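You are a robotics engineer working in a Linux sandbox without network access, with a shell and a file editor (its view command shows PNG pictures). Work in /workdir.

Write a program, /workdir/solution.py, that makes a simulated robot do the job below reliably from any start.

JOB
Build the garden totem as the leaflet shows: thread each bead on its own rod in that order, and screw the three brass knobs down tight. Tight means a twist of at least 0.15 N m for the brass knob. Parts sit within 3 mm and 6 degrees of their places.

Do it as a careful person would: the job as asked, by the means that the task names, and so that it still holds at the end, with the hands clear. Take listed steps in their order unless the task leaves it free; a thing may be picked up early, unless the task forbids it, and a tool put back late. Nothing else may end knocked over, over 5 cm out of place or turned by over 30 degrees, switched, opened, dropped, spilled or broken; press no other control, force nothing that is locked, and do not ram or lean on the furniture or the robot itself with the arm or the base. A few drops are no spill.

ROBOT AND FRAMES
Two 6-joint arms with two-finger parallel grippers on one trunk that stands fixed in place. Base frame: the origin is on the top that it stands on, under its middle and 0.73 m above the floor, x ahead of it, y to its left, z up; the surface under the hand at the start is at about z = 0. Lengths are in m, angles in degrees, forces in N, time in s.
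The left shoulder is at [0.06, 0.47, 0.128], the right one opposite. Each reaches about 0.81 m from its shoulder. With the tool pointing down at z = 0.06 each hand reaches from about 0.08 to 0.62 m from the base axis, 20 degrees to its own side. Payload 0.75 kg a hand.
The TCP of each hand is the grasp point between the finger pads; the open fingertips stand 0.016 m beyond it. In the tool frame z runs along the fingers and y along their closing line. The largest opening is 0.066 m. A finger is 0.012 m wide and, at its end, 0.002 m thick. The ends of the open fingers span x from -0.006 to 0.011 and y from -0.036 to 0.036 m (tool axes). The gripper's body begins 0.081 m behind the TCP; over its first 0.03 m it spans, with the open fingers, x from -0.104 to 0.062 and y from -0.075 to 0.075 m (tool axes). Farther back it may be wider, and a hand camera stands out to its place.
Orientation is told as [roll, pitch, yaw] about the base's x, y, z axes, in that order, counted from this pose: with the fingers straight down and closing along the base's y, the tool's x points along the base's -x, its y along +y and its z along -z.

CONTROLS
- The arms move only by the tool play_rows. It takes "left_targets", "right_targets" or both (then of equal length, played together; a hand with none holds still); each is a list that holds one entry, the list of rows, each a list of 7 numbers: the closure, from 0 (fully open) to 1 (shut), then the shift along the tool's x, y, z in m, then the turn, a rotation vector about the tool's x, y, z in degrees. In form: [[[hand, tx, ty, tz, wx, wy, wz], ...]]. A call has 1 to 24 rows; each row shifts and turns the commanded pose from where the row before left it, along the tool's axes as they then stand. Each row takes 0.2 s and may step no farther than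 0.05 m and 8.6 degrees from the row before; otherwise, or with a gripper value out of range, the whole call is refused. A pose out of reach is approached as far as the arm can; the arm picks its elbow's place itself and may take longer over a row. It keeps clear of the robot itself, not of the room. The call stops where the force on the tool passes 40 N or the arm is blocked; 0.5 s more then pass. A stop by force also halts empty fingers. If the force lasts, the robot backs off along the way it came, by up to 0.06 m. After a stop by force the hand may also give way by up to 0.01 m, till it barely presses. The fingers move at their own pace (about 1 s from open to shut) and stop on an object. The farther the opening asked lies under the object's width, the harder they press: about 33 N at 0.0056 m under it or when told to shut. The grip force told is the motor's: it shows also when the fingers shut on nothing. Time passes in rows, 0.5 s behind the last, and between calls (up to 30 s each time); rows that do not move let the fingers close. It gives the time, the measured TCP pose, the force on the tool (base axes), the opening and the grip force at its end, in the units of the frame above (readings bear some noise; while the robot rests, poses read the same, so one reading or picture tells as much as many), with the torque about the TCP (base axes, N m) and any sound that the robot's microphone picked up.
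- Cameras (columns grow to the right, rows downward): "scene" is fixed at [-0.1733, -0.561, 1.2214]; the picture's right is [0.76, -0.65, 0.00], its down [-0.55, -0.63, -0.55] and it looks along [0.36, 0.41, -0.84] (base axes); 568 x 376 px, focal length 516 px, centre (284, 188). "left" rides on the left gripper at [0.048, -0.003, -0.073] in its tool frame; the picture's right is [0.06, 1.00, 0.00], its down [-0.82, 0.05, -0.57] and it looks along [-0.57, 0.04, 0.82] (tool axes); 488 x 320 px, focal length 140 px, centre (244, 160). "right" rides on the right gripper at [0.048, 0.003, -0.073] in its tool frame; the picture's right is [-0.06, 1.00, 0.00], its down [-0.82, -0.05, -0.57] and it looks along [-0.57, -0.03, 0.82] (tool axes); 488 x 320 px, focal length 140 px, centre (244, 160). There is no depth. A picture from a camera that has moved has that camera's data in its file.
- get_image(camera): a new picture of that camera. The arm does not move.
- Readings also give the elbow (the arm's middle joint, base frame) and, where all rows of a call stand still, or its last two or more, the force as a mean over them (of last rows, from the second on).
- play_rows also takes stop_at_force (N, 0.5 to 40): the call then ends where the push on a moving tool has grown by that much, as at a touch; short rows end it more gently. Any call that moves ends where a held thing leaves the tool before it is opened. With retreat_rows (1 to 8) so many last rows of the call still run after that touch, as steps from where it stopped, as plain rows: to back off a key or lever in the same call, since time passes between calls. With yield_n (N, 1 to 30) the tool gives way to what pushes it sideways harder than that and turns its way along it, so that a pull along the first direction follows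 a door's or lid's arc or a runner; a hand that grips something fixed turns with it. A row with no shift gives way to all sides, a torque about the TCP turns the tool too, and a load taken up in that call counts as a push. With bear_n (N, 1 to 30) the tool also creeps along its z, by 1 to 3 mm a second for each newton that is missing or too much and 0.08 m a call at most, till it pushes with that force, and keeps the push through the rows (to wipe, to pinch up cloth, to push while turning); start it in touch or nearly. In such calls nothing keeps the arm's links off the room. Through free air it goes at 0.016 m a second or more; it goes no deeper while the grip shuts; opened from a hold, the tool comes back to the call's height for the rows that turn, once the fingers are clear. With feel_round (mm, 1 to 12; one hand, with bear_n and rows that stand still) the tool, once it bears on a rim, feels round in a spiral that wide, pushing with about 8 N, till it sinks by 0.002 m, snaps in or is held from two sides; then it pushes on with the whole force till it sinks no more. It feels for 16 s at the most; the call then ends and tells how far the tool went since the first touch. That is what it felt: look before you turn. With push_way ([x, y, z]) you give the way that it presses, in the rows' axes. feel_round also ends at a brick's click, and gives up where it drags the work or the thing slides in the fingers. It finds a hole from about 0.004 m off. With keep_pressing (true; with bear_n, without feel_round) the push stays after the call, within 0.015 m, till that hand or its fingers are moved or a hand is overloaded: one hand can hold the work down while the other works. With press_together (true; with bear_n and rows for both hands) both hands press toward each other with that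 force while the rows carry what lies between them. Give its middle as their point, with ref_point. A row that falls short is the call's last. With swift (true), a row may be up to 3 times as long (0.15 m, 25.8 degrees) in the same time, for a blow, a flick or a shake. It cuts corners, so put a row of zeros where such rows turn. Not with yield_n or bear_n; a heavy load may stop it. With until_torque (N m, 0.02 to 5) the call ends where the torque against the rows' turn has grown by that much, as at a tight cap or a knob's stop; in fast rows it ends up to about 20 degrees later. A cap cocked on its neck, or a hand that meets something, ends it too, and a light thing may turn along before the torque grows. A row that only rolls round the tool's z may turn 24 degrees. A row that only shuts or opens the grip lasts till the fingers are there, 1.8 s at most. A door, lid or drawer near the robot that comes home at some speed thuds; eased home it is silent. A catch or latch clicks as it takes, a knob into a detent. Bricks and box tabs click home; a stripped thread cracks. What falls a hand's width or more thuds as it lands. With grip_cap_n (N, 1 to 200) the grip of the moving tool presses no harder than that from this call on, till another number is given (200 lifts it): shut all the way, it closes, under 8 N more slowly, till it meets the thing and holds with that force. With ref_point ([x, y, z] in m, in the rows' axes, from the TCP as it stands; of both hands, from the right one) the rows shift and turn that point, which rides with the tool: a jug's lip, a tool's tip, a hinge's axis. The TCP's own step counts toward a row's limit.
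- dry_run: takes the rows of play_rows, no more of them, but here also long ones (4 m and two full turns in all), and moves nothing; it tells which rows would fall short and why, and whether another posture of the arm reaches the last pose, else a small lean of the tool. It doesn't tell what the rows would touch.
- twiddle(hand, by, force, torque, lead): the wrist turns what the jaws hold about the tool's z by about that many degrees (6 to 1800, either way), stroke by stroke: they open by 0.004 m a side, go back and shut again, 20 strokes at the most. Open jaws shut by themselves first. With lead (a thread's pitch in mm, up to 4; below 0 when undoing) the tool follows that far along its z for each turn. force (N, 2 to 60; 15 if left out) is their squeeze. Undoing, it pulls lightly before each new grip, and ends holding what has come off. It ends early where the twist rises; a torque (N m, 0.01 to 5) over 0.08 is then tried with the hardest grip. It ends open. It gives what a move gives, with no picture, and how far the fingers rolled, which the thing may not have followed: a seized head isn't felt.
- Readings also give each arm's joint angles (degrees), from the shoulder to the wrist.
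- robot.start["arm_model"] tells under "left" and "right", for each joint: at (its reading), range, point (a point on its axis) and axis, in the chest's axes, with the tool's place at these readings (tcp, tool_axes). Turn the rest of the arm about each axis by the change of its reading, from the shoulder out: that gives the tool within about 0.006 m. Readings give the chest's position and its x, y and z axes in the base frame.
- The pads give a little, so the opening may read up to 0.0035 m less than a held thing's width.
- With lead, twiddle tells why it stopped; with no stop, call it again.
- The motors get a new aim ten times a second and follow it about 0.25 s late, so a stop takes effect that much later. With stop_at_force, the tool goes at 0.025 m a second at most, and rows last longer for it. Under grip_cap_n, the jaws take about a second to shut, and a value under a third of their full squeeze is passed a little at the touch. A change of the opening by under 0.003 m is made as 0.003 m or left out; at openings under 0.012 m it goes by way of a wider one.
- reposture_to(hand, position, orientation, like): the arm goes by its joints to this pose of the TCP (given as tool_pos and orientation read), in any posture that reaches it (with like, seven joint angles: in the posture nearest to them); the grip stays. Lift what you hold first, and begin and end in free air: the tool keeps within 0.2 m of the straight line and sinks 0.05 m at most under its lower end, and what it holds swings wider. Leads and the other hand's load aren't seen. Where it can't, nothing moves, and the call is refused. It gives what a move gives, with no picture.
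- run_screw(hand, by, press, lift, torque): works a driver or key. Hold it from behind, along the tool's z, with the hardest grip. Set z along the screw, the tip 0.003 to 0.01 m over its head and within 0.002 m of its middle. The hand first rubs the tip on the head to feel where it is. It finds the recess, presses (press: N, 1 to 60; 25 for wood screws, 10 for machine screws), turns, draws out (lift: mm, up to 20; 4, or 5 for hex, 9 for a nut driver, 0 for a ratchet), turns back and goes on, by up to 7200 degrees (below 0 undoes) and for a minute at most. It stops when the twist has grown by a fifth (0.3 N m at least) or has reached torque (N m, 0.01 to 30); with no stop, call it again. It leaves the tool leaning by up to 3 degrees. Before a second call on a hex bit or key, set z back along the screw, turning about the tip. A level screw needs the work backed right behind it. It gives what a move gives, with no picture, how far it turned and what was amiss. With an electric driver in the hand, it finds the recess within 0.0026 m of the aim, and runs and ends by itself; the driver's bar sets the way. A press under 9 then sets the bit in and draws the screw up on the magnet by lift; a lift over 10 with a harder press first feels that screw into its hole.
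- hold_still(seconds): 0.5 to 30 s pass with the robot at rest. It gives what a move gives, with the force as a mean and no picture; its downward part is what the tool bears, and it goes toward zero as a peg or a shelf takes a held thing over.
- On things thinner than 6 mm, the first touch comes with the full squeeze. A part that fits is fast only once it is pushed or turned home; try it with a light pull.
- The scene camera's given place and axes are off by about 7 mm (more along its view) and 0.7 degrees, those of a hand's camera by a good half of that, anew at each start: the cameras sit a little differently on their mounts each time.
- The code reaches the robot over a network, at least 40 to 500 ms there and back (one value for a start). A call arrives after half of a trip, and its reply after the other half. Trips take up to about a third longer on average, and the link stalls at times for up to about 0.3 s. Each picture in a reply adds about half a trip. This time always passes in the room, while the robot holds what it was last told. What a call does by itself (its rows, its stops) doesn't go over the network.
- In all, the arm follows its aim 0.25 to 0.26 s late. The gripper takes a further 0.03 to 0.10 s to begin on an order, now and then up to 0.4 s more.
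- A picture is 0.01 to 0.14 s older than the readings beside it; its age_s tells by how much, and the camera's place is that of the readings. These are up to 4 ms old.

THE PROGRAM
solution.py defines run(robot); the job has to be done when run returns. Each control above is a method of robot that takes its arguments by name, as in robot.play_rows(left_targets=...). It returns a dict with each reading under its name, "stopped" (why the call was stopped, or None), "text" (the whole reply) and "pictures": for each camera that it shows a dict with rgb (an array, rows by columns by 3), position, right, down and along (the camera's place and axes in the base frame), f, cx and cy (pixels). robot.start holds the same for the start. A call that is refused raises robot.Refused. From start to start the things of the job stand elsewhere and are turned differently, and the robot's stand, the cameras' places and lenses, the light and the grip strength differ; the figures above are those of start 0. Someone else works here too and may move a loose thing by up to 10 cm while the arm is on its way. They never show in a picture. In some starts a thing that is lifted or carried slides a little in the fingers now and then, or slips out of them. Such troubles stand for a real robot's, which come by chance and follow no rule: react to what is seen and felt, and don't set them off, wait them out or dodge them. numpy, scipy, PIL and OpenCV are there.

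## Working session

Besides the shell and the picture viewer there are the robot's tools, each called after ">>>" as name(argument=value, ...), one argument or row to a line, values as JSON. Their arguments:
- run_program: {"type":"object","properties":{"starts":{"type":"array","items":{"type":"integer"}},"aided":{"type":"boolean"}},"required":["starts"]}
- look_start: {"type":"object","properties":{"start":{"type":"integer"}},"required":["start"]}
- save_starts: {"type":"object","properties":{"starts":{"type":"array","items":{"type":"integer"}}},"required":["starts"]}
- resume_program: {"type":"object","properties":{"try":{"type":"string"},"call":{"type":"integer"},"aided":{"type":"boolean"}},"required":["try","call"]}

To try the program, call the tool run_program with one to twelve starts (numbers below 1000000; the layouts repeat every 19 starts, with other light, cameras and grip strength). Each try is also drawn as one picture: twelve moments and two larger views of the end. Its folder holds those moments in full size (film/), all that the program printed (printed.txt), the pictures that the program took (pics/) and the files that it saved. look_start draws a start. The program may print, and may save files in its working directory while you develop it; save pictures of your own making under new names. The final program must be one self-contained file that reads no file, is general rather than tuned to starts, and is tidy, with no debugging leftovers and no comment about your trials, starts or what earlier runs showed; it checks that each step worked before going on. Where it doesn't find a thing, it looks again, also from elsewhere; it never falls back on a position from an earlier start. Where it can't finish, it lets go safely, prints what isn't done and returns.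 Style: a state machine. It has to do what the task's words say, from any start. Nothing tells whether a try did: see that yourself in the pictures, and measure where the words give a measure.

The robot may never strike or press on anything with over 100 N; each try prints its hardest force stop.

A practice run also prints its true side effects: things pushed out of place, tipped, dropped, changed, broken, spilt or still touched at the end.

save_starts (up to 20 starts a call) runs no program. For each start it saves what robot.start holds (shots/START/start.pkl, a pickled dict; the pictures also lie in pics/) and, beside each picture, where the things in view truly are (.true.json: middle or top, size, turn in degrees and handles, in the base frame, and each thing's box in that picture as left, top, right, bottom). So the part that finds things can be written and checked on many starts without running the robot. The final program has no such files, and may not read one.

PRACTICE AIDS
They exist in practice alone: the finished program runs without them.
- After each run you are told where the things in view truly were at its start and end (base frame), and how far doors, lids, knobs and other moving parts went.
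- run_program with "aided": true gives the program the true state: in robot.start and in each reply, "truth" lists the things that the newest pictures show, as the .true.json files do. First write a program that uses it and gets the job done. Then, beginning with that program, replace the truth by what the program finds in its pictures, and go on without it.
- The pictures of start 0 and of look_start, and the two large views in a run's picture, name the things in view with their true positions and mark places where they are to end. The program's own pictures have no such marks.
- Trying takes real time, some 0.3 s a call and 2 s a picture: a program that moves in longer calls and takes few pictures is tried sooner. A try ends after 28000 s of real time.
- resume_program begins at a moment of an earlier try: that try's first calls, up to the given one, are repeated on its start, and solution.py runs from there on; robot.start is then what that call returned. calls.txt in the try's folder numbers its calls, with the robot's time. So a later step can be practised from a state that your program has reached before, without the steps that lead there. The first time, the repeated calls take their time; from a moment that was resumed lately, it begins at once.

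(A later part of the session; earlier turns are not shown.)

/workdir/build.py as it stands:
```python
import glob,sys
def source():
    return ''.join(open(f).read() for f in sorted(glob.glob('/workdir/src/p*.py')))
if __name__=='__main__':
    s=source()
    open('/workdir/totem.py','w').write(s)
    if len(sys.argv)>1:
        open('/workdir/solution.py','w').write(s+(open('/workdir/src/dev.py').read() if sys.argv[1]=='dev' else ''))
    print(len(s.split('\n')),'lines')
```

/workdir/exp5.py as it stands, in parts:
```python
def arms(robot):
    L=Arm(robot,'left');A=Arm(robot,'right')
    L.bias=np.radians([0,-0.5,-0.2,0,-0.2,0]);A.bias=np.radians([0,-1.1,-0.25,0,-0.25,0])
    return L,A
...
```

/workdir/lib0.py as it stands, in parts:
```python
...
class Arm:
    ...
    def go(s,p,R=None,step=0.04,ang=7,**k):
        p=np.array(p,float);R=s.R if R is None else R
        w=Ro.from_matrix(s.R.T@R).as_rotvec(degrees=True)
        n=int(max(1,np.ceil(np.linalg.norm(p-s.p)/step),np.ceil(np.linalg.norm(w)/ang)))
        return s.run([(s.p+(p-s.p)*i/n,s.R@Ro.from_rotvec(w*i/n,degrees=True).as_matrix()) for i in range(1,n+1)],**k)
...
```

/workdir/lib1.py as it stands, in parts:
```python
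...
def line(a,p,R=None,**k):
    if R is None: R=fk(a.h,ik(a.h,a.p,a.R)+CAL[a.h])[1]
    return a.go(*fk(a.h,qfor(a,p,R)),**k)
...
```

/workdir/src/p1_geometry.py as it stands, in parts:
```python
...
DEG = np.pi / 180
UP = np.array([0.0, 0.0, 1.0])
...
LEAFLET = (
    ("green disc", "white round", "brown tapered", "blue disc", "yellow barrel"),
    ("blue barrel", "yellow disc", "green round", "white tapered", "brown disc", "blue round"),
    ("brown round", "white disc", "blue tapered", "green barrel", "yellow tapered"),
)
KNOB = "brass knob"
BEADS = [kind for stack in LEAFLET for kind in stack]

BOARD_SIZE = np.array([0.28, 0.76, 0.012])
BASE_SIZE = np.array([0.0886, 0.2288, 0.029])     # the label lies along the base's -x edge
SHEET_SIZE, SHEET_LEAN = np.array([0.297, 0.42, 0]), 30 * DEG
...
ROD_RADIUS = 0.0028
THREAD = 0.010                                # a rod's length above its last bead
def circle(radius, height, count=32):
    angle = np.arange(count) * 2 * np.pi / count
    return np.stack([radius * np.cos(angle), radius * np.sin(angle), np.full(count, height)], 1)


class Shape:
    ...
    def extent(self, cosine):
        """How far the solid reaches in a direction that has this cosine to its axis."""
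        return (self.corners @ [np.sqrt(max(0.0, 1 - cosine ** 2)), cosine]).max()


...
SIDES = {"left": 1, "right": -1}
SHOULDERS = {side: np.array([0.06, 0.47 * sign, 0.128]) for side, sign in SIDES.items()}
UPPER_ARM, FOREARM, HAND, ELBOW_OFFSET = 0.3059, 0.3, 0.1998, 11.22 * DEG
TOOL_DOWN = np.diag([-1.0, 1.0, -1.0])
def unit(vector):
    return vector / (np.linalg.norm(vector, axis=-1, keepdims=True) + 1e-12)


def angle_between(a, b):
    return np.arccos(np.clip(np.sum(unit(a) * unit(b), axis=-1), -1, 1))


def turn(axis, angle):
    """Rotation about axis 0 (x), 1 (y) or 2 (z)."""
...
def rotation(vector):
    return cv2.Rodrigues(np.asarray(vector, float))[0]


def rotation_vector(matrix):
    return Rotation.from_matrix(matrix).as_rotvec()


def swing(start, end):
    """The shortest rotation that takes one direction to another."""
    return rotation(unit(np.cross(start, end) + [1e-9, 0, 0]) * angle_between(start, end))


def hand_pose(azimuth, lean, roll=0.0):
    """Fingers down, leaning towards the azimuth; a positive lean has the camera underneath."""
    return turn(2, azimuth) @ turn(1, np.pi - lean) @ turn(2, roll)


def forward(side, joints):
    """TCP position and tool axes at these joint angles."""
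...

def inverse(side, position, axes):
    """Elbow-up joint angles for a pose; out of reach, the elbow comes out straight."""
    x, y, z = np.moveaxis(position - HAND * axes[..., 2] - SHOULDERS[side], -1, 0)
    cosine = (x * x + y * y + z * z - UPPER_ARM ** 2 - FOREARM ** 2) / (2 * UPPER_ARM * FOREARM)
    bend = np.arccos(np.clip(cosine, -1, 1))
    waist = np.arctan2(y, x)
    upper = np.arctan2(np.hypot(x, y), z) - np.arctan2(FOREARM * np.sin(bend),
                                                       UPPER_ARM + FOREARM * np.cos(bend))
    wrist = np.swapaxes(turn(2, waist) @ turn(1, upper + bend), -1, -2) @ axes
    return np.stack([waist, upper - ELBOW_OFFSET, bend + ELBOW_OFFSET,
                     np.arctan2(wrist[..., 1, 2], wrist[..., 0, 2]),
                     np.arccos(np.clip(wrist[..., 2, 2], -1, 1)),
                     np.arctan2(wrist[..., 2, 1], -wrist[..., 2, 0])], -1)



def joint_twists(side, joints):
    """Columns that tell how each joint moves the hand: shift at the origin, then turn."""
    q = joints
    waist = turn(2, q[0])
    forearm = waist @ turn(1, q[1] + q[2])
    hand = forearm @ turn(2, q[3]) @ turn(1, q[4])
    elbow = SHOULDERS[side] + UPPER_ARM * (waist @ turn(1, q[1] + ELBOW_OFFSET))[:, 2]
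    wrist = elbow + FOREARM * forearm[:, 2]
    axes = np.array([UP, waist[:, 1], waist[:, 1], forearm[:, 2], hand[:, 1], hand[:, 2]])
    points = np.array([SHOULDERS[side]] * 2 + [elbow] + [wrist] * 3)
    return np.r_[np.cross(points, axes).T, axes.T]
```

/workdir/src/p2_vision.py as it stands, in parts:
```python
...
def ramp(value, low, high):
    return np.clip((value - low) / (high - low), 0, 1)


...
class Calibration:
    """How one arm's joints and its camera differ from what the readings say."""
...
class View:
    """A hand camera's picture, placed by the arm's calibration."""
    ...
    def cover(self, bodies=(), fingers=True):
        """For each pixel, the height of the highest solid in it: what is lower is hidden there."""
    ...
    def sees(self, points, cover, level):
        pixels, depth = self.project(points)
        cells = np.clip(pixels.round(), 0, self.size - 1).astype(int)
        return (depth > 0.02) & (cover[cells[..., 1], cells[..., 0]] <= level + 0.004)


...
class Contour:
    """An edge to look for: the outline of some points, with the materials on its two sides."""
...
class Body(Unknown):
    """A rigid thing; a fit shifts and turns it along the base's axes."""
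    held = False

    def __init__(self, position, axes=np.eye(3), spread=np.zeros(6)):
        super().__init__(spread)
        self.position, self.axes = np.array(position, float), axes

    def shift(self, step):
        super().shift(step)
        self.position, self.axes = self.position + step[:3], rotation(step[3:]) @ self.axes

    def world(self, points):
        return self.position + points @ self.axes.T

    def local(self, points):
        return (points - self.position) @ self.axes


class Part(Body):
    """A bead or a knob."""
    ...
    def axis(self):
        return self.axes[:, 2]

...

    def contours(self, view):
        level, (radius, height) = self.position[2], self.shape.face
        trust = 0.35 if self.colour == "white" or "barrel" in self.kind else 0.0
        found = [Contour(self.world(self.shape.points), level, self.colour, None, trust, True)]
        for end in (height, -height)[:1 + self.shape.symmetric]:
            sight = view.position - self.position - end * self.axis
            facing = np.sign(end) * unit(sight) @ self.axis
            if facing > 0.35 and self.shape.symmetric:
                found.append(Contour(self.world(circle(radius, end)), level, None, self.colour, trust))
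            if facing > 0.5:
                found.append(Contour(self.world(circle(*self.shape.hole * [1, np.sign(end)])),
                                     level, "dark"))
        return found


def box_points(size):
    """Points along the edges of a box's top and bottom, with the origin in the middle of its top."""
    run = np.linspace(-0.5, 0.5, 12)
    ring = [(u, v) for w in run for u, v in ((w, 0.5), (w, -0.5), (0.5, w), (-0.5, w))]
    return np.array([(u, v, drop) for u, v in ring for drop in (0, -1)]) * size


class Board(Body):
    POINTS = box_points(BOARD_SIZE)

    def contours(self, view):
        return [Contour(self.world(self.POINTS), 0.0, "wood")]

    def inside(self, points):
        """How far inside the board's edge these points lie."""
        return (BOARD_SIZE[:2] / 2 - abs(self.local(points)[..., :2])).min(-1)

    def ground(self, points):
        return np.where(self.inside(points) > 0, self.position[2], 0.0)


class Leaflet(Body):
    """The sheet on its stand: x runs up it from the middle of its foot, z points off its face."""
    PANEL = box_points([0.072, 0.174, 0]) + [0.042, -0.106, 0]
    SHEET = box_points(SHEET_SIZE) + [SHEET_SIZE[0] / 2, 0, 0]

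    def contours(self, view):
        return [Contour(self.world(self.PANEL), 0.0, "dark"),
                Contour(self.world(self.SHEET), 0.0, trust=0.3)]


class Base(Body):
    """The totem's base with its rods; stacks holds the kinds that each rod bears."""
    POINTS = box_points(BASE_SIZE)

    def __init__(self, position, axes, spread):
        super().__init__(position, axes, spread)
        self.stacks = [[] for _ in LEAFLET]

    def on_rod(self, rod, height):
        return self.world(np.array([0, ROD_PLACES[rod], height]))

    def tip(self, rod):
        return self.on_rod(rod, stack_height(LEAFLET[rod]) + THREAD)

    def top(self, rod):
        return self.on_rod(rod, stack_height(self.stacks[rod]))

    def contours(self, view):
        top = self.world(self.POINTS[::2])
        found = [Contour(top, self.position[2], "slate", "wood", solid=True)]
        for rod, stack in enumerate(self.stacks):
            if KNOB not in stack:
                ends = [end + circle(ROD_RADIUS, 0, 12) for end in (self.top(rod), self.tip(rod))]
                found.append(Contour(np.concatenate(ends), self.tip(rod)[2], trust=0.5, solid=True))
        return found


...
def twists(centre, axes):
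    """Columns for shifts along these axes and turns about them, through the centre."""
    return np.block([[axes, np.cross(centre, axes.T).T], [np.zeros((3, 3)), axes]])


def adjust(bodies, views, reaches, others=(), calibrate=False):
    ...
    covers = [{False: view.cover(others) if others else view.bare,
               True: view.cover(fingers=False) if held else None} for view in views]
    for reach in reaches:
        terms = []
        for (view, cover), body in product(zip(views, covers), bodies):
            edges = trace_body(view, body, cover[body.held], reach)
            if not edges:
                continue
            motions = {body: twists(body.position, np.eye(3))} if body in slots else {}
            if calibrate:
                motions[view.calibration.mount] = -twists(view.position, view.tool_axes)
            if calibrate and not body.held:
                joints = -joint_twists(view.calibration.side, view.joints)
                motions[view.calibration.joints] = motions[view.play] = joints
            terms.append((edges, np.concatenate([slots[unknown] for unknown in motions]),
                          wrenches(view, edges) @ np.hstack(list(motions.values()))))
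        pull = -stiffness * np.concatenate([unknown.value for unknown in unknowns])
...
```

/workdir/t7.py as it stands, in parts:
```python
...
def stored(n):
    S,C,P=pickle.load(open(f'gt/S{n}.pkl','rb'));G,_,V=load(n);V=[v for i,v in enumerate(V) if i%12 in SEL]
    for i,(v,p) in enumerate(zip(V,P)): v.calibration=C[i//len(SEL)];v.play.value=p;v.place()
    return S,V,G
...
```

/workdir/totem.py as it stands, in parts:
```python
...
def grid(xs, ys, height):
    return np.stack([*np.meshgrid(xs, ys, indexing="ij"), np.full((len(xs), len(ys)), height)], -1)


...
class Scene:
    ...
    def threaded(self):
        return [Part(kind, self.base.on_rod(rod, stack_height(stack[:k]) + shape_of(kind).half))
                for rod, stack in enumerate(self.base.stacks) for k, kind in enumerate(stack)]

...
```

```bash
cd /workdir && cat > src/p4_arm.py <<'EOF'


# ---------------------------------------------------------------------------------------------
# Moving an arm
# ---------------------------------------------------------------------------------------------

WIDEST = 0.066                                # the gripper's largest opening
GENTLE, HARDEST = 15, 200                     # grip forces in N
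ROWS_PER_CALL = 24
ROLL = np.eye(6)[5]


class Interrupted(Exception):
    """A move ended early, or there was no clear way for it."""


def strides(side, path):
    """How far the hand shifts and turns in each step of a path of joint angles."""
    positions, axes = forward(side, path)
    back = np.swapaxes(axes[:-1], 1, 2)
    return (back @ np.diff(positions, axis=0)[..., None])[..., 0], rotation_vector(back @ axes[1:])


def step_count(side, start, goal, shift, angle):
    shifts, turns = strides(side, np.linspace(start, goal, 6))
    return np.maximum(np.linalg.norm(shifts, axis=1) / shift,
                      np.linalg.norm(turns, axis=1) / angle).sum()


def eased(steps):
    """Shares of a way that begins and ends softly and would take so many steps at full speed."""
    return (1 - np.cos(np.linspace(0, np.pi, int(steps * np.pi / 2) + 3)[1:, None])) / 2


class Lag:
    """How far each soft joint trails its aim, by its load and its way; it is learnt on the go."""

    def __init__(self):
        self.terms = DEG * np.array([[0, 0.14, 0, 0], [-0.2, 0.5, -0.96, 0.6], [0, 0.3, -0.4, 0.15],
                                     [0, 0.15, 0, 0], [0, 0.22, -0.25, 0], [0, 0.18, 0, 0]])
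        self.doubt = np.tile(np.eye(4) * 0.5, (6, 1, 1))

    @staticmethod
    def causes(joints, way):
        upper, forearm, hand = np.sin(np.cumsum(joints[[1, 2, 4]]) + [ELBOW_OFFSET, 0, 0])
        load = np.array([0, upper + 0.6 * forearm + 0.15 * hand, forearm + 0.3 * hand, 0, hand, 0])
        return np.stack([np.ones(6), way, load, way * abs(load)], 1)

    def predict(self, joints, way):
        return np.sum(self.terms * self.causes(joints, way), 1)

    def learn(self, joints, way, lag):
        misses = lag - self.predict(joints, way)
        for joint in np.flatnonzero((way != 0) & (abs(misses) < 0.9 * DEG)):
            causes = self.causes(joints, way)[joint]
            link = self.doubt[joint] @ causes
            gain = link / (causes @ link + 1)
            self.terms[joint] += gain * misses[joint]
            self.doubt[joint] += 0.002 * np.eye(4) - np.outer(gain, link)


class Arm:
    """An arm with its gripper and camera. It takes and gives true poses, not those it reads."""

    def __init__(self, robot, side):
        self.robot, self.side, self.lag, self.closure = robot, side, Lag(), 0.0
        self.note(robot.start)
        self.calibration = Calibration(side, robot.start["pictures"][side],
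                                       *forward(side, self.reading))
        self.aim, self.aim_known = self.reading, False

    def note(self, reply):
        angles = Rotation.from_euler("xyz", reply[f"{self.side}_orientation"], degrees=True)
        self.reading = inverse(self.side, np.array(reply[f"{self.side}_tool_pos"]),
                               angles.as_matrix() @ TOOL_DOWN)
        self.gap, self.twist = reply[f"{self.side}_finger_gap"], reply[f"{self.side}_torque"][2]
        return reply

    @property
    def joints(self):
        return self.reading + self.calibration.joints.value

    @property
    def pose(self):
        return forward(self.side, self.joints)

    def point(self, offset):
        position, axes = self.pose
        return position + axes @ offset

    def look(self):
        picture = self.robot.get_image(camera=self.side)["pictures"][self.side]
        view = View(self.calibration, picture, self.gap)
        self.reading = view.reading
        return view

    def play(self, aims, **options):
        """Send joint aims as rows; returns why the robot stopped early, or None."""
        for first in range(0, len(aims), ROWS_PER_CALL):
            batch = aims[first:first + ROWS_PER_CALL]
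            shifts, turns = strides(self.side, np.array([self.aim, *batch]))
            rows = np.c_[np.full(len(batch), self.closure), shifts, turns / DEG].round(8).tolist()
            reply = self.note(self.robot.play_rows(**{f"{self.side}_targets": [rows]}, **options))
            self.aim = batch[-1]
            if reply["stopped"] or "out of reach" in reply["text"]:
                self.aim, self.aim_known = self.reading, False
                return reply["stopped"] or "a pose was out of reach"
        return None

    def follow(self, path, free=True):
        """Go along a path of joint angles, aiming ahead by the lag; free means without touch."""
        path = np.array([self.joints, *path]) - self.calibration.joints.value
        ways = np.sign(np.diff(path, axis=0)) * (np.ptp(path, axis=0) > 0.08 * DEG)
        aims = [self.aim]
        for joints, way in zip(path, [ways[0], *ways]):
            aim = joints + self.lag.predict(joints, way)
            count = int(step_count(self.side, aims[-1], aim, 0.048, 8.3 * DEG)) + 1
            aims += list(np.linspace(aims[-1], aim, count + 1)[1:])
        stopped = self.play(aims[1:] + aims[-1:])
        if stopped or (free and np.linalg.norm(strides(self.side, [path[-1], self.reading])[0]) > 0.025):
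            raise Interrupted(stopped or "the hand did not arrive")
        if free and self.aim_known:
            moved = (path[-1] - path[-8:][0]) * ways[-1] > 0.3 * DEG
            self.lag.learn(self.reading, ways[-1] * moved, self.aim - self.reading)

    def travel(self, corners):
        """Go through free air by way of these joint angles."""
        if not self.aim_known:
            self.renew_aim()
        corners = [self.joints, *corners]
        self.follow(np.concatenate([
            start + (goal - start) * eased(step_count(self.side, start, goal, 0.04, 7.5 * DEG))
            for start, goal in zip(corners, corners[1:])]))

    def renew_aim(self):
        """Rows count from the aim before them, which a stop leaves unknown: set it outright."""
        self.aim = self.reading + self.lag.predict(self.reading, np.zeros(6))
        position, axes = forward(self.side, self.aim)
        angles = Rotation.from_matrix(axes @ TOOL_DOWN).as_euler("xyz", degrees=True)
        mirror = np.where([1, 0, 0, 1, 0, 1], -SIDES[self.side], 1)
        self.note(self.robot.reposture_to(
            hand=self.side, position=position.tolist(), orientation=angles.tolist(),
            like=np.insert(self.aim * mirror / DEG, 2, 0).tolist()))
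        self.aim_known = True

    def move(self, offset, point, axes=None, step=0.012, free=True):
        """Bring a point of the hand to a point in the room, along a straight line."""
        start, start_axes = self.point(offset), self.pose[1]
        turning = rotation_vector(start_axes.T @ (start_axes if axes is None else axes))
        shares = eased(max(np.linalg.norm(point - start) / step, np.linalg.norm(turning) / 0.08))
        poses = start_axes @ Rotation.from_rotvec(shares * turning).as_matrix()
        self.follow(inverse(self.side, start + shares * (point - start) - poses @ offset, poses), free)

    def shift(self, step, **options):
        self.move(np.zeros(3), self.pose[0] + step, **options)

    def centre(self, offset, point, tolerance):
        """Bring a point of the hand level with a point in the room, by small turns of the wrist."""
        for _ in range(4):
            miss = (point - self.point(offset))[:2]
            if np.linalg.norm(miss) < tolerance:
                return
            wrist = joint_twists(self.side, self.joints)[:, 3:5]
            moves = wrist[:3] + np.cross(wrist[3:].T, self.point(offset)).T
            turns = np.clip(np.linalg.solve(moves[:2], miss), -2 * DEG, 2 * DEG)
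            self.follow([self.joints + np.r_[0, 0, 0, turns, 0]])

    def roll(self, angle, step=23 * DEG, **options):
        """Turn about the fingers' axis alone; returns why it stopped early, or None."""
        angles = np.linspace(0, angle, int(abs(angle) / step) + 2)[1:, None]
        return self.play(self.aim + angles * ROLL, **options)

    def grip(self, force):
        self.closure = 1.0
        self.play([self.aim] * 2, grip_cap_n=force)

    def open(self, gap):
        self.closure = max(0.0, 1 - gap / WIDEST)
        self.play([self.aim])
EOF
python - <<'EOF'
import re
p='/workdir/src/p1_geometry.py';s=open(p).read()
s=s.replace('''-1)



def joint_twists''','''-1)


def joint_twists''')
s=s.replace('''def inverse(side, position, axes):
    """Elbow-up joint angles for a pose; out of reach, the elbow comes out straight."""''','''def inverse(side, position, axes):
    """Elbow-up joint angles for a pose; out of reach, the arm comes out all but straight."""''')
s=s.replace("bend = np.arccos(np.clip(cosine, -1, 1))\n    waist","bend = np.arccos(np.clip(cosine, -1, np.cos(4 * DEG)))\n    waist")
s=s.replace('''        return (self.corners @ [np.sqrt(max(0.0, 1 - cosine ** 2)), cosine]).max()''','''        return (self.corners @ [np.sqrt(np.maximum(0.0, 1 - cosine ** 2)), cosine]).max(0)''')
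open(p,'w').write(s)
p='/workdir/src/p2_vision.py';s=open(p).read()
s=s.replace('''    """A rigid thing; a fit shifts and turns it along the base's axes."""
    held = False
''','''    """A rigid thing; a fit shifts and turns it along the axes of its frame."""
    held, frame = False, np.eye(3)
''')
s=s.replace('''        self.position, self.axes = self.position + step[:3], rotation(step[3:]) @ self.axes
''','''        self.position = self.position + self.frame @ step[:3]
        self.axes = rotation(self.frame @ step[3:]) @ self.axes
''')
s=s.replace("twists(body.position, np.eye(3))","twists(body.position, body.frame)")
s=s.replace('''        level, (radius, height) = self.position[2], self.shape.face
''','''        level, (radius, height) = self.position[2] + self.held, self.shape.face
''')
open(p,'w').write(s)
EOF
```

```text
(no output)
```

```bash
cd /workdir && cat > src/p5_plan.py <<'EOF'


# ---------------------------------------------------------------------------------------------
# Planning poses and ways
# ---------------------------------------------------------------------------------------------

JOINT_RANGE = np.array([[-75.3, -95, 20, -120, 20, -165], [75.3, 66, 144, 120, 123.5, 165]]) * DEG
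AZIMUTHS = np.arange(24)[:, None] * 15 * DEG
HOVER = 0.004                                 # a part's height over a rod before it goes on
BACK_OFF = 0.06                               # how far from a grasp the hand stops to look

# Boxes round the hand, in millimetres along the tool's axes: from x, |y|, z, to x, |y|, z, and the
# room that each has to keep. For the fingers, y counts from the pad.
FINGER_BOXES = np.array([[-4, 0, 10, 10, 4, 16, 1], [-8, 0, 0, 13, 8, 10, 2],
                         [-14, 0, -16, 16, 15, 0, 4], [-25, 0, -45, 21, 30, -16, 5],
                         [-30, 0, -80, 22, 38, -45, 5]]) / 1000
BODY_BOXES = np.array([[-37, 0, -105, 37, 40, -78, 7], [-37, 40, -105, 37, 78, -75, 7],
                       [37, 0, -115, 68, 25, -62, 7], [-122, 0, -145, 40, 35, -92, 8],
                       [-45, 0, -245, 45, 45, -145, 10]]) / 1000


def hand_boxes(gap, held=None):
    boxes = np.r_[FINGER_BOXES + np.array([0, 1, 0, 0, 1, 0, 0]) * gap / 2, BODY_BOXES]
    if held is None:
        return boxes
    low, high = held.position - held.shape.extent(-held.axis), held.position + held.shape.extent(held.axis)
    return np.r_[boxes, [[low[0], 0, low[2], *high, 0.002]]]


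def box_corners(boxes):
    picks = np.array(list(product((0, 3), (1, 4), (2, 5))))
    return np.concatenate([boxes[:, picks], boxes[:, picks] * [1, -1, 1]], 1)


def backwards(axes):
    """The direction from which the hand comes to a grasp: between its own axis and the vertical."""
    return unit(UP - axes[..., 2])


def upright(held):
    """Hand axes that stand a held part upright, one for each azimuth."""
    return turn(2, AZIMUTHS[:, 0]) @ swing(TOOL_DOWN @ held.axis, UP) @ TOOL_DOWN


@dataclass
class Plan:
    """A pose for one hand: the point held.position of the hand is to come to point."""
    cost: float
    side: str = None
    axes: np.ndarray = None
    point: np.ndarray = None
    held: Part = None
    on_rod: bool = False

    def __bool__(self):
        return bool(np.isfinite(self.cost))

    def joints(self, point):
        return inverse(self.side, point - self.axes @ self.held.position, self.axes, 8 * DEG)


def cheapest(plans):
    return min(plans, key=lambda plan: plan.cost, default=Plan(np.inf))


class Planner:
    """Chooses poses and ways that the arms reach and that keep clear of all in the scene."""

    def __init__(self, scene, arms):
        self.scene, self.arms, self.base = scene, arms, scene.base
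        self.tips = np.array([self.base.tip(rod) for rod in RODS])
        balls = [(*point, ROD_RADIUS) for rod in RODS
                 for point in np.linspace(self.base.top(rod), self.tips[rod], 14)]
        for part in scene.loose + scene.threaded():
            ring = max(part.shape.radius - part.shape.half, 0.003)
            balls += [(*point, part.shape.half)
                      for point in part.world(circle(ring, 0, int(ring / 0.0016) + 2))]
        self.balls = np.array(balls)

    def headroom(self, points):
        """How far points are from the table and the slabs, the leaflet and the robot's stands."""
        x, y, z = np.moveaxis(points, -1, 0)
        up, across, off = np.moveaxis(self.scene.leaflet.local(points), -1, 0)
        beside = abs(y - self.scene.board.position[1]) - BOARD_SIZE[1] / 2
        return np.minimum.reduce([
            z, self.scene.board.distance(points), self.base.distance(points),
            np.maximum.reduce([off, abs(across) - SHEET_SIZE[1] / 2, up - SHEET_SIZE[0]]) - 0.004,
            np.maximum(0.13 - beside, z - 0.06), np.hypot(x, y) - 0.06,
            np.maximum(np.hypot(x - SHOULDERS["left"][0], abs(y) - SHOULDERS["left"][1]) - 0.07, z - 0.2)])

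    def tip_room(self, positions, axes, gap):
        corners = box_corners(hand_boxes(gap)[:1])[0]
        return self.headroom(positions[..., None, :] + corners @ np.swapaxes(axes, -1, -2)).min(-1)

    def room(self, side, joints, gap, held=None):
        """For each pose, the spare room round each piece of the hand and round the forearm."""
        positions, axes = forward(side, joints)
        boxes = hand_boxes(gap, held)
        corners = positions[:, None] + box_corners(boxes).reshape(-1, 3) @ np.swapaxes(axes, 1, 2)
        fixed = self.headroom(corners).reshape(len(joints), len(boxes), 16).min(2) - boxes[:, 6]

        local = (self.balls[:, :3] - positions[:, None]) @ axes
        local[..., 1] = abs(local[..., 1])
        pose, ball = np.nonzero((abs(local - [-0.03, 0, -0.09]) < [0.125, 0.11, 0.16]).all(2))
        near = local[pose, ball, None]
        outside = np.maximum(np.maximum(boxes[:, :3] - near, near - boxes[:, 3:6]), 0)
        loose = np.full(fixed.shape, 0.05)
        np.minimum.at(loose, pose, np.linalg.norm(outside, axis=2) - self.balls[ball, 3:] - boxes[:, 6])

        along = (turn(2, joints[:, 0]) @ turn(1, joints[:, 1] + joints[:, 2]))[:, None, :, 2]
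        forearm = (positions - HAND * axes[..., 2])[:, None] - np.linspace(0, FOREARM, 7)[:, None] * along
        apart = forearm[:, :, None] - self.tips
        rods = np.maximum(np.hypot(apart[..., 0], apart[..., 1]), apart[..., 2]).min((1, 2)) - 0.065
        return np.c_[fixed, loose, rods]

    def strain(self, side, joints):
        """A cost that grows towards the ends of the joints' ranges and is infinite beyond them."""
        q = joints - self.arms[side].calibration.joints.value
        inside = ((q > JOINT_RANGE[0]) & (q < JOINT_RANGE[1])).all(-1)
        inside &= (q[..., 4] + abs(q[..., 5]) < 260 * DEG) & (joints[..., 2] > JOINT_RANGE[0, 2])
        stretch = np.exp((JOINT_RANGE[0, 2] - joints[..., 2]) / (10 * DEG))
        return np.where(inside, 0.5 * stretch + 0.03 * q[..., 5] ** 2 + 0.1 * q[..., 3] ** 2, np.inf)

    def assess(self, side, positions, axes, way_in, gap, cost, held=None, most=120):
        """Add the costs of poses, and of the way in to them, to what they cost so far."""
        stops = [inverse(side, positions + share * way_in, axes) for share in (0, 0.5, 1)]
        cost = cost + np.maximum(self.strain(side, stops[0]), self.strain(side, stops[2]))
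        order = np.argsort(cost)[:np.isfinite(cost).sum()]
        for first in range(0, len(order), most):
            batch = order[first:first + most]
            if cost[batch[0]] > cost[order[:first]].min(initial=np.inf) + 1:
                cost[order[first:]] = np.inf
                break
            for joints in stops if np.any(way_in) else stops[:1]:
                room = self.room(side, joints[batch], gap, held)
                crowding = 0.15 * np.exp(-np.maximum(room, 0) / 0.004).sum(1)
                cost[batch] += np.where(room.min(1, initial=1) < 0, np.inf, crowding)
                batch = batch[np.isfinite(cost[batch])]
        return cost

    def route(self, arm, goal, gap, held=None):
        """The corners of a short and clear way to these joint angles."""
        side, legs = arm.side, {}

        def lifts(joints):
            position, axes = forward(side, joints)
            low, high = (position + UP * max(level - position[2], 0.02) for level in (0.13, 0.25))
            inward = high + 0.2 * (SHOULDERS[side] - position) * [1, 1, 0] + 0.02 * UP
            return list(inverse(side, np.array([low, high, inward]), axes, 15 * DEG))

        def leg(a, b):
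            if (a, b) not in legs:
                steps = step_count(side, nodes[a], nodes[b], 0.015, 7 * DEG)
                room = self.room(side, np.linspace(nodes[a], nodes[b], int(steps) + 2), gap, held).min(1)
                blocked = room.min() < min(ends.min(), 0) - 0.002
                legs[a, b] = (np.inf if blocked else
                              0.15 + 0.02 * steps + np.exp(-room / 0.004)[1:-1].sum())
            return legs[a, b]

        nodes = [arm.joints, *lifts(arm.joints), goal, *lifts(goal)]
        ends = self.room(side, np.array(nodes[::4]), gap, held)
        usable = np.isfinite(self.strain(side, np.array(nodes)))
        ways = [way for way in ([], [1], [2], [1, 2], [3], [1, 3])]
        best, best_cost = None, np.inf
        for out, back in product(ways, ways):
            vias = out + [via + 4 for via in back[::-1]]
            cost = 0 if usable[vias].all() else np.inf
            for a, b in zip([0] + vias, vias + [4]):
                cost += leg(a, b) if cost + 0.15 < best_cost else np.inf
            if cost < best_cost:
                best, best_cost = vias + [4], cost
        if best is None:
            raise Interrupted("there is no clear way")
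        return [nodes[k] for k in best]

    def viewpoint(self, view, points, near, held=None, taken=(), steep=1.0):
        """Joint angles for a close picture of the first point that shows the others as well.

        The view tells what the hand hides. The camera keeps away from the views already taken,
        and the pose keeps to the joint angles near; steep says how much it is to look down.
        """
        side = view.calibration.side
        spots = np.array(list(product((-0.08, -0.03, 0, 0.035), (-0.06, 0, 0.06), (0.05, 0.08, 0.13))))
        axes = np.repeat(hand_pose(AZIMUTHS, np.array([-12, 0, 15, 30]) * DEG).reshape(-1, 3, 3), len(spots), 0)
        spots = np.tile(spots, (len(axes) // len(spots), 1))
        positions = points[0] - (axes @ spots[..., None])[..., 0]
        as_now = view.tool_position + (points - positions[:, None]) @ axes @ view.tool_axes.T
        seen = view.sees(as_now, view.cover([in_room(held, view)] if held else []), 0)
        sight = positions + axes @ view.calibration.camera_position - points[0]
        cost = (4 * (1 - seen.mean(1)) + np.linalg.norm(sight, axis=1) / 0.07
                + steep * angle_between(sight, UP)
                + 0.25 * np.linalg.norm(inverse(side, positions, axes) - near, axis=1)
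                + sum(3 * np.exp(-angle_between(sight, other.position - points[0]) / 0.5) for other in taken))
        cost[~seen[:, 0] | (positions[:, 2] < 0.06)] = np.inf
        cost = self.assess(side, positions, axes, 0.0, view.gap + 0.01, cost, held)
        if not np.isfinite(cost.min()):
            raise Interrupted("there is no place to look from")
        return inverse(side, positions[cost.argmin()], axes[cost.argmin()])

    def screwing_strain(self, side, tip, margin=0.0):
        """The strain of holding a knob upright over a rod's tip, or a margin beside it."""
        points = tip + circle(margin, HOVER + 0.02, 8)
        return self.strain(side, inverse(side, points, hand_pose(-SIDES[side], 0))).max()

    def screwing_side(self, rod):
        side = min(SIDES, key=lambda side: self.screwing_strain(side, self.tips[rod]))
        return side if np.isfinite(self.screwing_strain(side, self.tips[rod])) else None

    def mounting(self, side, held, rod):
        """The best pose in which to let a held part go on its rod."""
        slant, half = angle_between(held.axis, -UP), held.shape.half
        hover = self.tips[rod] + (HOVER + half) * UP
        if held.kind == KNOB:
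            true = slant < 6 * DEG and abs(held.position[0]) < 0.003
            falls, allowed = np.array([THREAD]), true and side == self.screwing_side(rod)
        else:
            highest = np.linalg.norm(self.tips[rod] - self.base.top(rod)) - 0.02
            falls = np.clip([0.003, 0.02, 0.032, 0.044, 0.054, 0.064], 0, max(highest, 0.003))
            allowed = slant < 38 * DEG
        if not allowed:
            return Plan(np.inf)
        points = np.repeat(self.base.top(rod) + np.outer(falls + half, self.base.axes[:, 2]), len(AZIMUTHS), 0)
        axes = np.tile(self.base.level @ upright(held), (len(falls), 1, 1))
        cost = np.repeat((falls / 0.06) ** 2, len(AZIMUTHS)) + (slant / (25 * DEG)) ** 2
        cost = self.assess(side, points - axes @ held.position, axes, hover - points,
                           2 * held.shape.radius + 0.008, cost)
        return Plan(cost.min(), side, axes[cost.argmin()], points[cost.argmin()], held, True)

    def spots(self, shape, side, rod):
        """Free places on the board within this arm's reach, and how badly each suits the rod's arm."""
        board = self.scene.board
        points = grid(np.arange(0.14, 0.52, 0.02), np.arange(-0.4, 0.41, 0.02), board.position[2]).reshape(-1, 3)
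        free = (np.linalg.norm(points[:, None, :2] - self.balls[:, :2], axis=2) - self.balls[:, 3]).min(1)
        free = np.minimum(free, -self.base.inside(points) - 0.02) - shape.radius
        reach, next_reach = (np.linalg.norm((points - SHOULDERS[arm])[:, :2], axis=1)
                             for arm in (side, self.screwing_side(rod) or side))
        cost = (2 * np.exp(-free / 0.02) + 3 * ramp(next_reach, 0.5, 0.6) + ramp(reach, 0.45, 0.7)
                + ramp(-reach, -0.32, -0.2))
        cost[(free < 0.012) | (board.inside(points) < shape.radius + 0.012) | (reach > 0.68)] = np.inf
        best = np.argsort(cost)[:60:2]
        return points[best], cost[best]

    def relay(self, side, held, rod):
        """The best pose in which to stand a held part on the board, for a new grasp."""
        spots, spot_costs = self.spots(held.shape, side, rod)
        standing, gap = upright(held), 2 * held.shape.radius + 0.01
        slant = angle_between(held.axis, -UP)
        tilts = np.unique(np.minimum(np.array([0, 10, 20, 30, 50, 80, 180]) * DEG, slant))
        eases = np.outer(tilts, unit(np.cross(standing[..., 2], -UP))).reshape(-1, 3)
        axes = Rotation.from_rotvec(eases).as_matrix() @ np.tile(standing, (len(tilts), 1, 1))
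        axes = axes[axes[:, 2, 2] < -np.cos(55 * DEG)]
        tops = axes @ held.axis
        tilts = angle_between(tops, UP)
        towards = unit((SHOULDERS[side] - spots) * [1, 1, 0]) @ unit(tops * [1, 1, 0]).T
        cost = spot_costs[:, None] + np.where(tilts < 31 * DEG, tilts / (15 * DEG), 4.5 - towards)
        points = (spots[:, None] + np.outer(held.shape.extent(-tops[:, 2]), UP)).reshape(-1, 3)
        axes = np.tile(axes, (len(spots), 1, 1))
        points[:, 2] += np.maximum(0.0025 - self.tip_room(points - axes @ held.position, axes, gap), 0.0005)
        cost = self.assess(side, points - axes @ held.position, axes, BACK_OFF * backwards(axes), gap,
                           cost.ravel() + 3)
        return Plan(cost.min(), side, axes[cost.argmin()], points[cost.argmin()], held)

    def delivery(self, side, held, rod):
        return self.mounting(side, held, rod) or self.relay(side, held, rod)

    def grasps(self, side, part):
        """One hand's best grasp for each way in which the part may come to lie in it."""
        top = part.axis * (-1 if part.shape.symmetric and part.axis[2] < 0 else 1)
        poses = hand_pose(AZIMUTHS, np.arange(-140, 141, 7) * DEG).reshape(-1, 3, 3)
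        axes = turn(2, np.arctan2(top[1], top[0])) @ turn(1, angle_between(top, UP)) @ poses
        axes = np.r_[axes, poses] if part.tilt > 8 * DEG else axes
        axes = axes[axes[:, 2, 2] < -np.cos(52 * DEG)]
        tops = top @ axes
        tops *= np.where(part.shape.symmetric & (tops[:, 2:] > 0), -1, 1)

        offsets = np.outer(np.linspace(0.004, 0.0135, 11), UP) + [0 if part.kind == KNOB else 0.003, 0, 0]
        if part.kind == KNOB:
            offsets = offsets[5:]
        gap = opening(part)
        clear = self.tip_room(part.position - offsets @ np.swapaxes(axes, 1, 2), axes[:, None], gap)
        clear = np.minimum(clear, self.tip_room(part.position - offsets @ np.swapaxes(axes, 1, 2), axes[:, None], 2 * part.shape.radius))
        clear = clear > min(part.shape.half / 4, 0.003)
        offsets = offsets[clear.argmax(1)]
        slants = angle_between(tops, -UP)
        cost = (np.where(clear.any(1), 0, np.inf) + 0.7 * ramp(offsets[:, 2], 0.009, 0.0135) + 6 * abs(tops[:, 1])
                + abs(axes[:, 2, 1]) + 0.8 * slants + 0.3 * (1 + axes[:, 2, 2]))
        positions = part.position - (axes @ offsets[..., None])[..., 0]
        cost = self.assess(side, positions, axes, BACK_OFF * backwards(axes), gap, cost, most=400)
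        best = {}
        for k in np.argsort(cost)[:np.isfinite(cost).sum()]:
            best.setdefault(tuple((tops[k] * 9).round()), k)
        return [Plan(cost[k], side, axes[k], part.position, Part(part.kind, offsets[k], tops[k]))
                for k in best.values()]

    def grasp(self, part, rod, shunned=()):
        """The grasp that gets a part best to its rod; it differs from the shunned ones if it can."""
        plans = [plan for side in SIDES for plan in self.grasps(side, part)]
        for plan, other in product(plans, shunned):
            plan.cost += 2 * np.exp(-np.linalg.norm(plan.axes - other.axes) / 0.4)
        best = Plan(np.inf)
        for plan in sorted(plans, key=lambda plan: plan.cost)[:18]:
            if plan.cost < best.cost:
                plan.cost += self.delivery(plan.side, plan.held, rod).cost
                best = cheapest([best, plan])
        return best

    def pull(self):
        """A grip on a rod, and the least pull on it that brings all rods within upright reach."""
        base = self.base
        loose = self.balls[base.inside(self.balls[:, :3]) < 0]
        for length, rod, azimuth in product(np.arange(0.01, 0.13, 0.01), (0, 2), AZIMUTHS[:, 0]):
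            pull, lever = length * turn(2, azimuth)[:, 0], base.on_rod(rod, 0) - base.position
            moved = base.dragged(rod, pull)
            if (unit(pull) @ unit(lever) < -0.1 or (moved.inside(loose[:, :3]) > -loose[:, 3] - 0.004).any()
                    or not all(any(np.isfinite(self.screwing_strain(side, moved.tip(k), 0.008))
                                   for side in SIDES) for k in RODS)):
                continue
            held = Part(KNOB, [0.003, 0, 0.005])
            point = base.top(rod) + 0.022 * UP
            axes = hand_pose(AZIMUTHS, np.array([25, 35, 43, 50]) * DEG).reshape(-1, 3, 3)
            positions, plans = point - axes @ held.position, []
            for side in SIDES:
                cost = self.assess(side, positions, axes, BACK_OFF * backwards(axes), 0.024,
                                   self.strain(side, inverse(side, positions + 1.2 * pull, axes)))
                plans.append(Plan(cost.min(), side, axes[cost.argmin()], point, held))
            if cheapest(plans) and point[2] < self.tips[rod, 2] - 0.015:
                return cheapest(plans), rod, pull
        raise Interrupted("the base cannot be pulled within reach")


def opening(part):
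    return min(WIDEST, 2 * part.shape.radius + 0.018)


def in_room(held, view):
    """A held part, which is kept in the tool's axes, at its place in the room when a view was taken."""
    part = Part(held.kind, view.tool_position + view.tool_axes @ held.position, view.tool_axes @ held.axis,
                [0.004, 0.0005, 0.004, 5 * DEG, 15 * DEG, 5 * DEG])
    part.held, part.frame = True, view.tool_axes
    return part
EOF
python - <<'EOF'
p='/workdir/src/p1_geometry.py';s=open(p).read()
s=s.replace('''def inverse(side, position, axes):
    """Elbow-up joint angles for a pose; out of reach, the arm comes out all but straight."""''','''def inverse(side, position, axes, least_bend=3 * DEG):
    """Elbow-up joint angles for a pose; out of reach, the elbow comes out with the least bend."""''')
s=s.replace("np.cos(4 * DEG)","np.cos(least_bend)")
s=s.replace('''KNOB = "brass knob"
''','''RODS = range(len(LEAFLET))
KNOB = "brass knob"
''')
open(p,'w').write(s)
p='/workdir/src/p2_vision.py';s=open(p).read()
s=s.replace("level, (radius, height) = self.position[2] + self.held, self.shape.face","level, (radius, height) = 1.0 if self.held else self.position[2], self.shape.face")
a=s.index('class Board(Body):');b=s.index('class Leaflet(Body):')
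s=s[:a]+'''class Slab(Body):
    """A flat box of the size SIZE, placed by the middle of its top."""
    SIZE = None

    def inside(self, points):
        """How far inside its edge these points lie, seen from above."""
        x, y, _ = np.moveaxis(abs(self.local(points)), -1, 0)
        return np.minimum(self.SIZE[0] / 2 - x, self.SIZE[1] / 2 - y)

    def distance(self, points):
        return np.maximum(-self.inside(points), points[..., 2] - self.position[2])

    def ground(self, points):
        return np.where(self.inside(points) > 0, self.position[2], 0.0)


class Board(Slab):
    SIZE, POINTS = BOARD_SIZE, box_points(BOARD_SIZE)

    def contours(self, view):
        return [Contour(self.world(self.POINTS), 0.0, "wood")]


'''+s[b:]
s=s.replace('''class Base(Body):
    """The totem's base with its rods; stacks holds the kinds that each rod bears."""
    POINTS = box_points(BASE_SIZE)
''','''class Base(Slab):
    """The totem's base with its rods; stacks holds the kinds that each rod bears."""
    SIZE, POINTS = BASE_SIZE, box_points(BASE_SIZE)
''')
s=s.replace('''    def contours(self, view):
        top = self.world(self.POINTS[::2])''','''    @property
    def level(self):
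        """The small rotation that takes the vertical to the rods' direction."""
        return swing(UP, self.axes[:, 2])

    def dragged(self, rod, pull):
        """The base as it would stand after a pull on a rod, which it follows like a trailer."""
        moved = Base(self.position, self.axes, self.spread)
        for step in [pull / 5] * 5:
            pivot = moved.on_rod(rod, 0)
            lever = pivot - moved.position
            moved.axes = turn(2, np.cross(lever, step)[2] / (lever @ lever + 0.065 ** 2)) @ moved.axes
            moved.position = moved.position + pivot + step - moved.on_rod(rod, 0)
        return moved

    def contours(self, view):
        top = self.world(self.POINTS[::2])''')
open(p,'w').write(s)
EOF
python build.py && cat > t15.py <<'EOF'
from t7 import *
class FA:
    def __init__(s,side,cal): s.side=side;s.calibration=cal;s.joints=inverse(side,np.array([0.26,0.45*SIDES[side],0.26]),hand_pose(0,0))
def lean(R): return round(angle_between(R[:,2],-UP)/DEG)
def sim(n,verb=False):
    S,V,G=stored(n);arms={v.calibration.side:FA(v.calibration.side,v.calibration) for v in V}
    S.base.__class__=Base
    out=[];t0=time.process_time()
    P=Planner(S,arms)
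    if not all(P.screwing_side(r) for r in RODS):
        plan,rod,pull=P.pull();out.append('PULL %s r%d %s l%d'%(plan.side,rod,pull[:2].round(3),lean(plan.axes)));S.base=S.base.dragged(rod,pull)
    steps=[(r,LEAFLET[r][k]) for k in range(6) for r in RODS if k<len(LEAFLET[r])]+[(r,KNOB) for r in RODS]
    for rod,kind in steps:
        o=kind[:2]+kind.split()[1][0]+':'
        part=min([p for p in S.loose if p.kind==kind],key=lambda p:np.linalg.norm(p.position-S.base.tip(rod)))
        for k in range(4):
            P=Planner(S,arms);g=P.grasp(part,rod)
            if not g: o+='NOGRASP';S.loose.remove(part);break
            a=arms[g.side]
            try:
                pre=g.joints(g.point+BACK_OFF*backwards(g.axes));w=P.route(a,pre,opening(part));a.joints=pre
                S.loose.remove(part);P=Planner(S,arms);d=P.delivery(g.side,g.held,rod)
                o+='%s%d/%d'%(g.side[0],lean(g.axes),angle_between(g.held.axis,-UP)/DEG)
                if d.on_rod:
                    above=d.joints(S.base.tip(rod)+(0.016+part.shape.half)*UP)
                    v=[v for v in V if v.calibration.side==g.side][0];v.gap=2*part.shape.radius
                    b=S.base;q=P.viewpoint(v,np.array([b.tip(rod),b.tip(rod)-0.03*UP,b.top(rod),*b.world(b.POINTS[::16])]),above,g.held)
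                    w2=P.route(a,q,v.gap,g.held);a.joints=q;w3=P.route(a,above,v.gap,g.held);a.joints=above
                    o+='f%d(%d%d%d)'%((d.point[2]-b.top(rod)[2]-part.shape.half)*1000+.5,len(w),len(w2),len(w3))
                    if verb: print(kind,'look',(b.tip(rod)-forward(g.side,q)[0])@forward(g.side,q)[1],lean(forward(g.side,q)[1]),(q/DEG).round(),(above/DEG).round(),round(g.cost,1))
                    break
                top=d.axes@g.held.axis;t=angle_between(top,UP)
                o+='>t%d '%(t/DEG);q=d.joints(d.point+BACK_OFF*backwards(d.axes));P.route(a,q,0.03,g.held);a.joints=q
                part=Part(kind,d.point,UP if t<0.6 else unit(top*[1,1,0]));part.position[2]=0.012+part.shape.extent(-part.axis[2]);S.loose.append(part)
            except Interrupted as e:
                o+=' !!'+str(e)
                if part in S.loose: S.loose.remove(part)
                break
        else: o+='LOOP';S.loose.remove(part)
        S.base.stacks[rod].append(kind)
        if verb or not re.fullmatch(r'...:[lr](0|7|14)/\d+f([0-4]?\d)\(\d+\)',o): out.append(o)
    print(n,'%.0fs'%(time.process_time()-t0),' | '.join(out),flush=True)
import re
if __name__=='__main__':
    for n in map(int,sys.argv[1:]): sim(n,len(sys.argv)==2)
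EOF
python t15.py 3
```

```text
1365 lines
green disc look [0.035 0.    0.05 ] 0 [-56.  28.  53.   0.  99. -11.] [-56.  20.  68.   0.  92. -11.] 1.0
blue barrel look [0.035 0.    0.05 ] 15 [-64.  38.  31.  14. 104. -60.] [-61.  43.  23.   0. 113. -46.] 1.7
brown round look [ 0.035 -0.     0.05 ] 12 [ -61.   36.   40.   -6.   93. -152.] [-73.  43.  33.  24.  89. -55.] 3.4
white round look [ 0.035 -0.     0.05 ] 30 [67. 37. 41. -4. 72.  7.] [67. 46. 25. -2. 87.  6.] 2.8
yellow disc look [0.035 0.    0.05 ] 12 [-71.  36.  37.  12. 106.  98.] [-61.  32.  44.   0.  97.  -1.] 1.3
white disc look [ 0.035 -0.     0.05 ] 12 [ -61.   36.   40.   -6.   93. -152.] [-66.  49.  19.   2.  98.  -5.] 2.0
brown tapered look [ 0.035 -0.     0.05 ] 30 [67. 37. 41. -4. 72.  7.] [67. 46. 27. -2. 86.  6.] 2.1
green round look [0.035 0.    0.05 ] 15 [63. 40. 27. -5. 99. 17.] [ 63.  41.  28.  -2. 104.  17.] 0.7
blue tapered look [0.035 0.    0.05 ] 0 [ 60.  32.  45.   0. 103. -30.] [58. 18. 70.  0. 85. -2.] 1.2
blue disc look [ 0.035 -0.     0.05 ] 0 [-57.  28.  53.  -0.  99.   3.] [-56.  15.  78.  -0.  80.   4.] 0.8
white tapered look [0.035 0.    0.05 ] 12 [-71.  36.  37.  12. 106.  98.] [-62.  44.  22.   0. 114.  44.] 0.4
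green barrel look [0.035 0.    0.05 ] 0 [ 55.  31.  47.  -0. 102.  40.] [58. 24. 61. -0. 94. -2.] 0.3
yellow barrel look [ 0.035 -0.     0.05 ] 0 [-57.  28.  53.  -0.  99.   3.] [-56.  20.  69.   0.  91.   4.] 0.3
brown disc look [0.035 0.    0.05 ] 15 [63. 40. 27. -5. 99. 17.] [ 63.  40.  31.  -0. 103.   2.] 0.8
yellow tapered look [0.035 0.06  0.05 ] 12 [-71.  33.  47.  11.  96. 111.] [-67.  49.  19.   5.  99. 159.] 1.4
blue round look [ 0.035 -0.     0.05 ] 15 [63. 39. 28. -1. 98.  2.] [ 63.  40.  29.  -0. 103.   2.] 0.5
brass knob look [ 0.035 -0.     0.05 ] 0 [-57.  28.  53.  -0.  99.   3.] [-56.  19.  70.   0.  91.   4.] 0.3
brass knob look [0.035 0.    0.05 ] 12 [-71.  36.  37.  12. 106.  98.] [-61.  43.  25.   0. 113.  -1.] 0.4
3 27s grd:l0/0f44(111) | blb:l0/0f64(221) | brr:l28/28f64(122) | whr:r21/20f64(121) | yed:l7/6f44(222) | whd:l14/13f32(223) | brt:r21/21f44(221) | grr:r7/6f20(221) | blt:r15/7f3(111) | bld:l15/7f3(221) | wht:l0/0f3(121) | grb:r0/0f3(221) | yeb:l37/54>t10 l0/0f3(111) | brd:r7/6f3(211) | yet:l14/14f13(231) | blr:r7/7f3(111) | brk:l28/14>t0 l0/0f10(111) | brk:l35/35>t0 l0/0f10(122) | brk:NOGRASP
```

```bash
cd /workdir && cat > t16.py <<'EOF'
from t15 import *
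S,V,G=stored(3);arms={v.calibration.side:FA(v.calibration.side,v.calibration) for v in V}
K=[p for p in S.loose if p.kind==KNOB];S.loose=K
for p in K: print(p.position,p.axis,S.leaflet.local(p.position),S.board.inside(p.position))
p=max(K,key=lambda p:-abs(p.position[1]));S.loose=[p]
P=Planner(S,arms)
for az,l in((0,28),(0,35),(-20,28),(-15,35)):
    R=hand_pose(az*DEG,l*DEG);pos=p.position-R@[0,0,0.011];q=inverse('left',pos,R)
    print(az,l,(q/DEG).round(),P.strain('left',q),P.tip_room(pos,R,0.043),(P.room('left',q[None],0.043)*1000).round())
EOF
python t16.py
```

```text
[ 0.474  -0.0649  0.0229] [-0.0004  0.0001  1.    ] [-0.0112 -0.0768  0.0661] 0.017463072630337736
[0.5165 0.008  0.0123] [ 0.2925  0.5288 -0.7967] [-0.0017 -0.0037  0.0237] -0.024665269592669015
[0.5147 0.0597 0.0165] [-0.6325  0.2082  0.7461] [0.0008 0.0481 0.0274] -0.022585590291321483
0 28 [-52.  58.  39.  24.  67. -59.] 0.12860466506946677 0.0031881965671115772 [[  2.   5.   1.   9.  34.  55.  52.  26.  27.  79.   7.   6.   7.  16.  42.  50.  50.  50.  50.  50. -15.]]
0 35 [-54.  55.  49.  33.  59. -67.] 0.10699781262983077 0.0024661255743097 [[  1.   4.   1.   5.  29.  45.  43.  14.  46.  64.   7.   6.   7.  17.  43.  50.  50.  50.  50.  15. -18.]]
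-20 28 [-50.  51.  53.  17.  52. -37.] 0.04263936734727218 0.0031881965671115772 [[ 2.  1. -2.  8. 26. 52. 39. 26. 20. 79.  7.  6.  6. 16. 42. 50. 50. 50. 50. 36. -3.]]
-15 35 [-52.  49.  60.  29.  46. -52.] 0.06358923199786287 0.0024661255743097 [[ 1. -0. -4.  5. 29. 45. 40. 14. 40. 64.  7.  6.  7. 16. 42. 50. 50. 50. 50.  5. -9.]]
```

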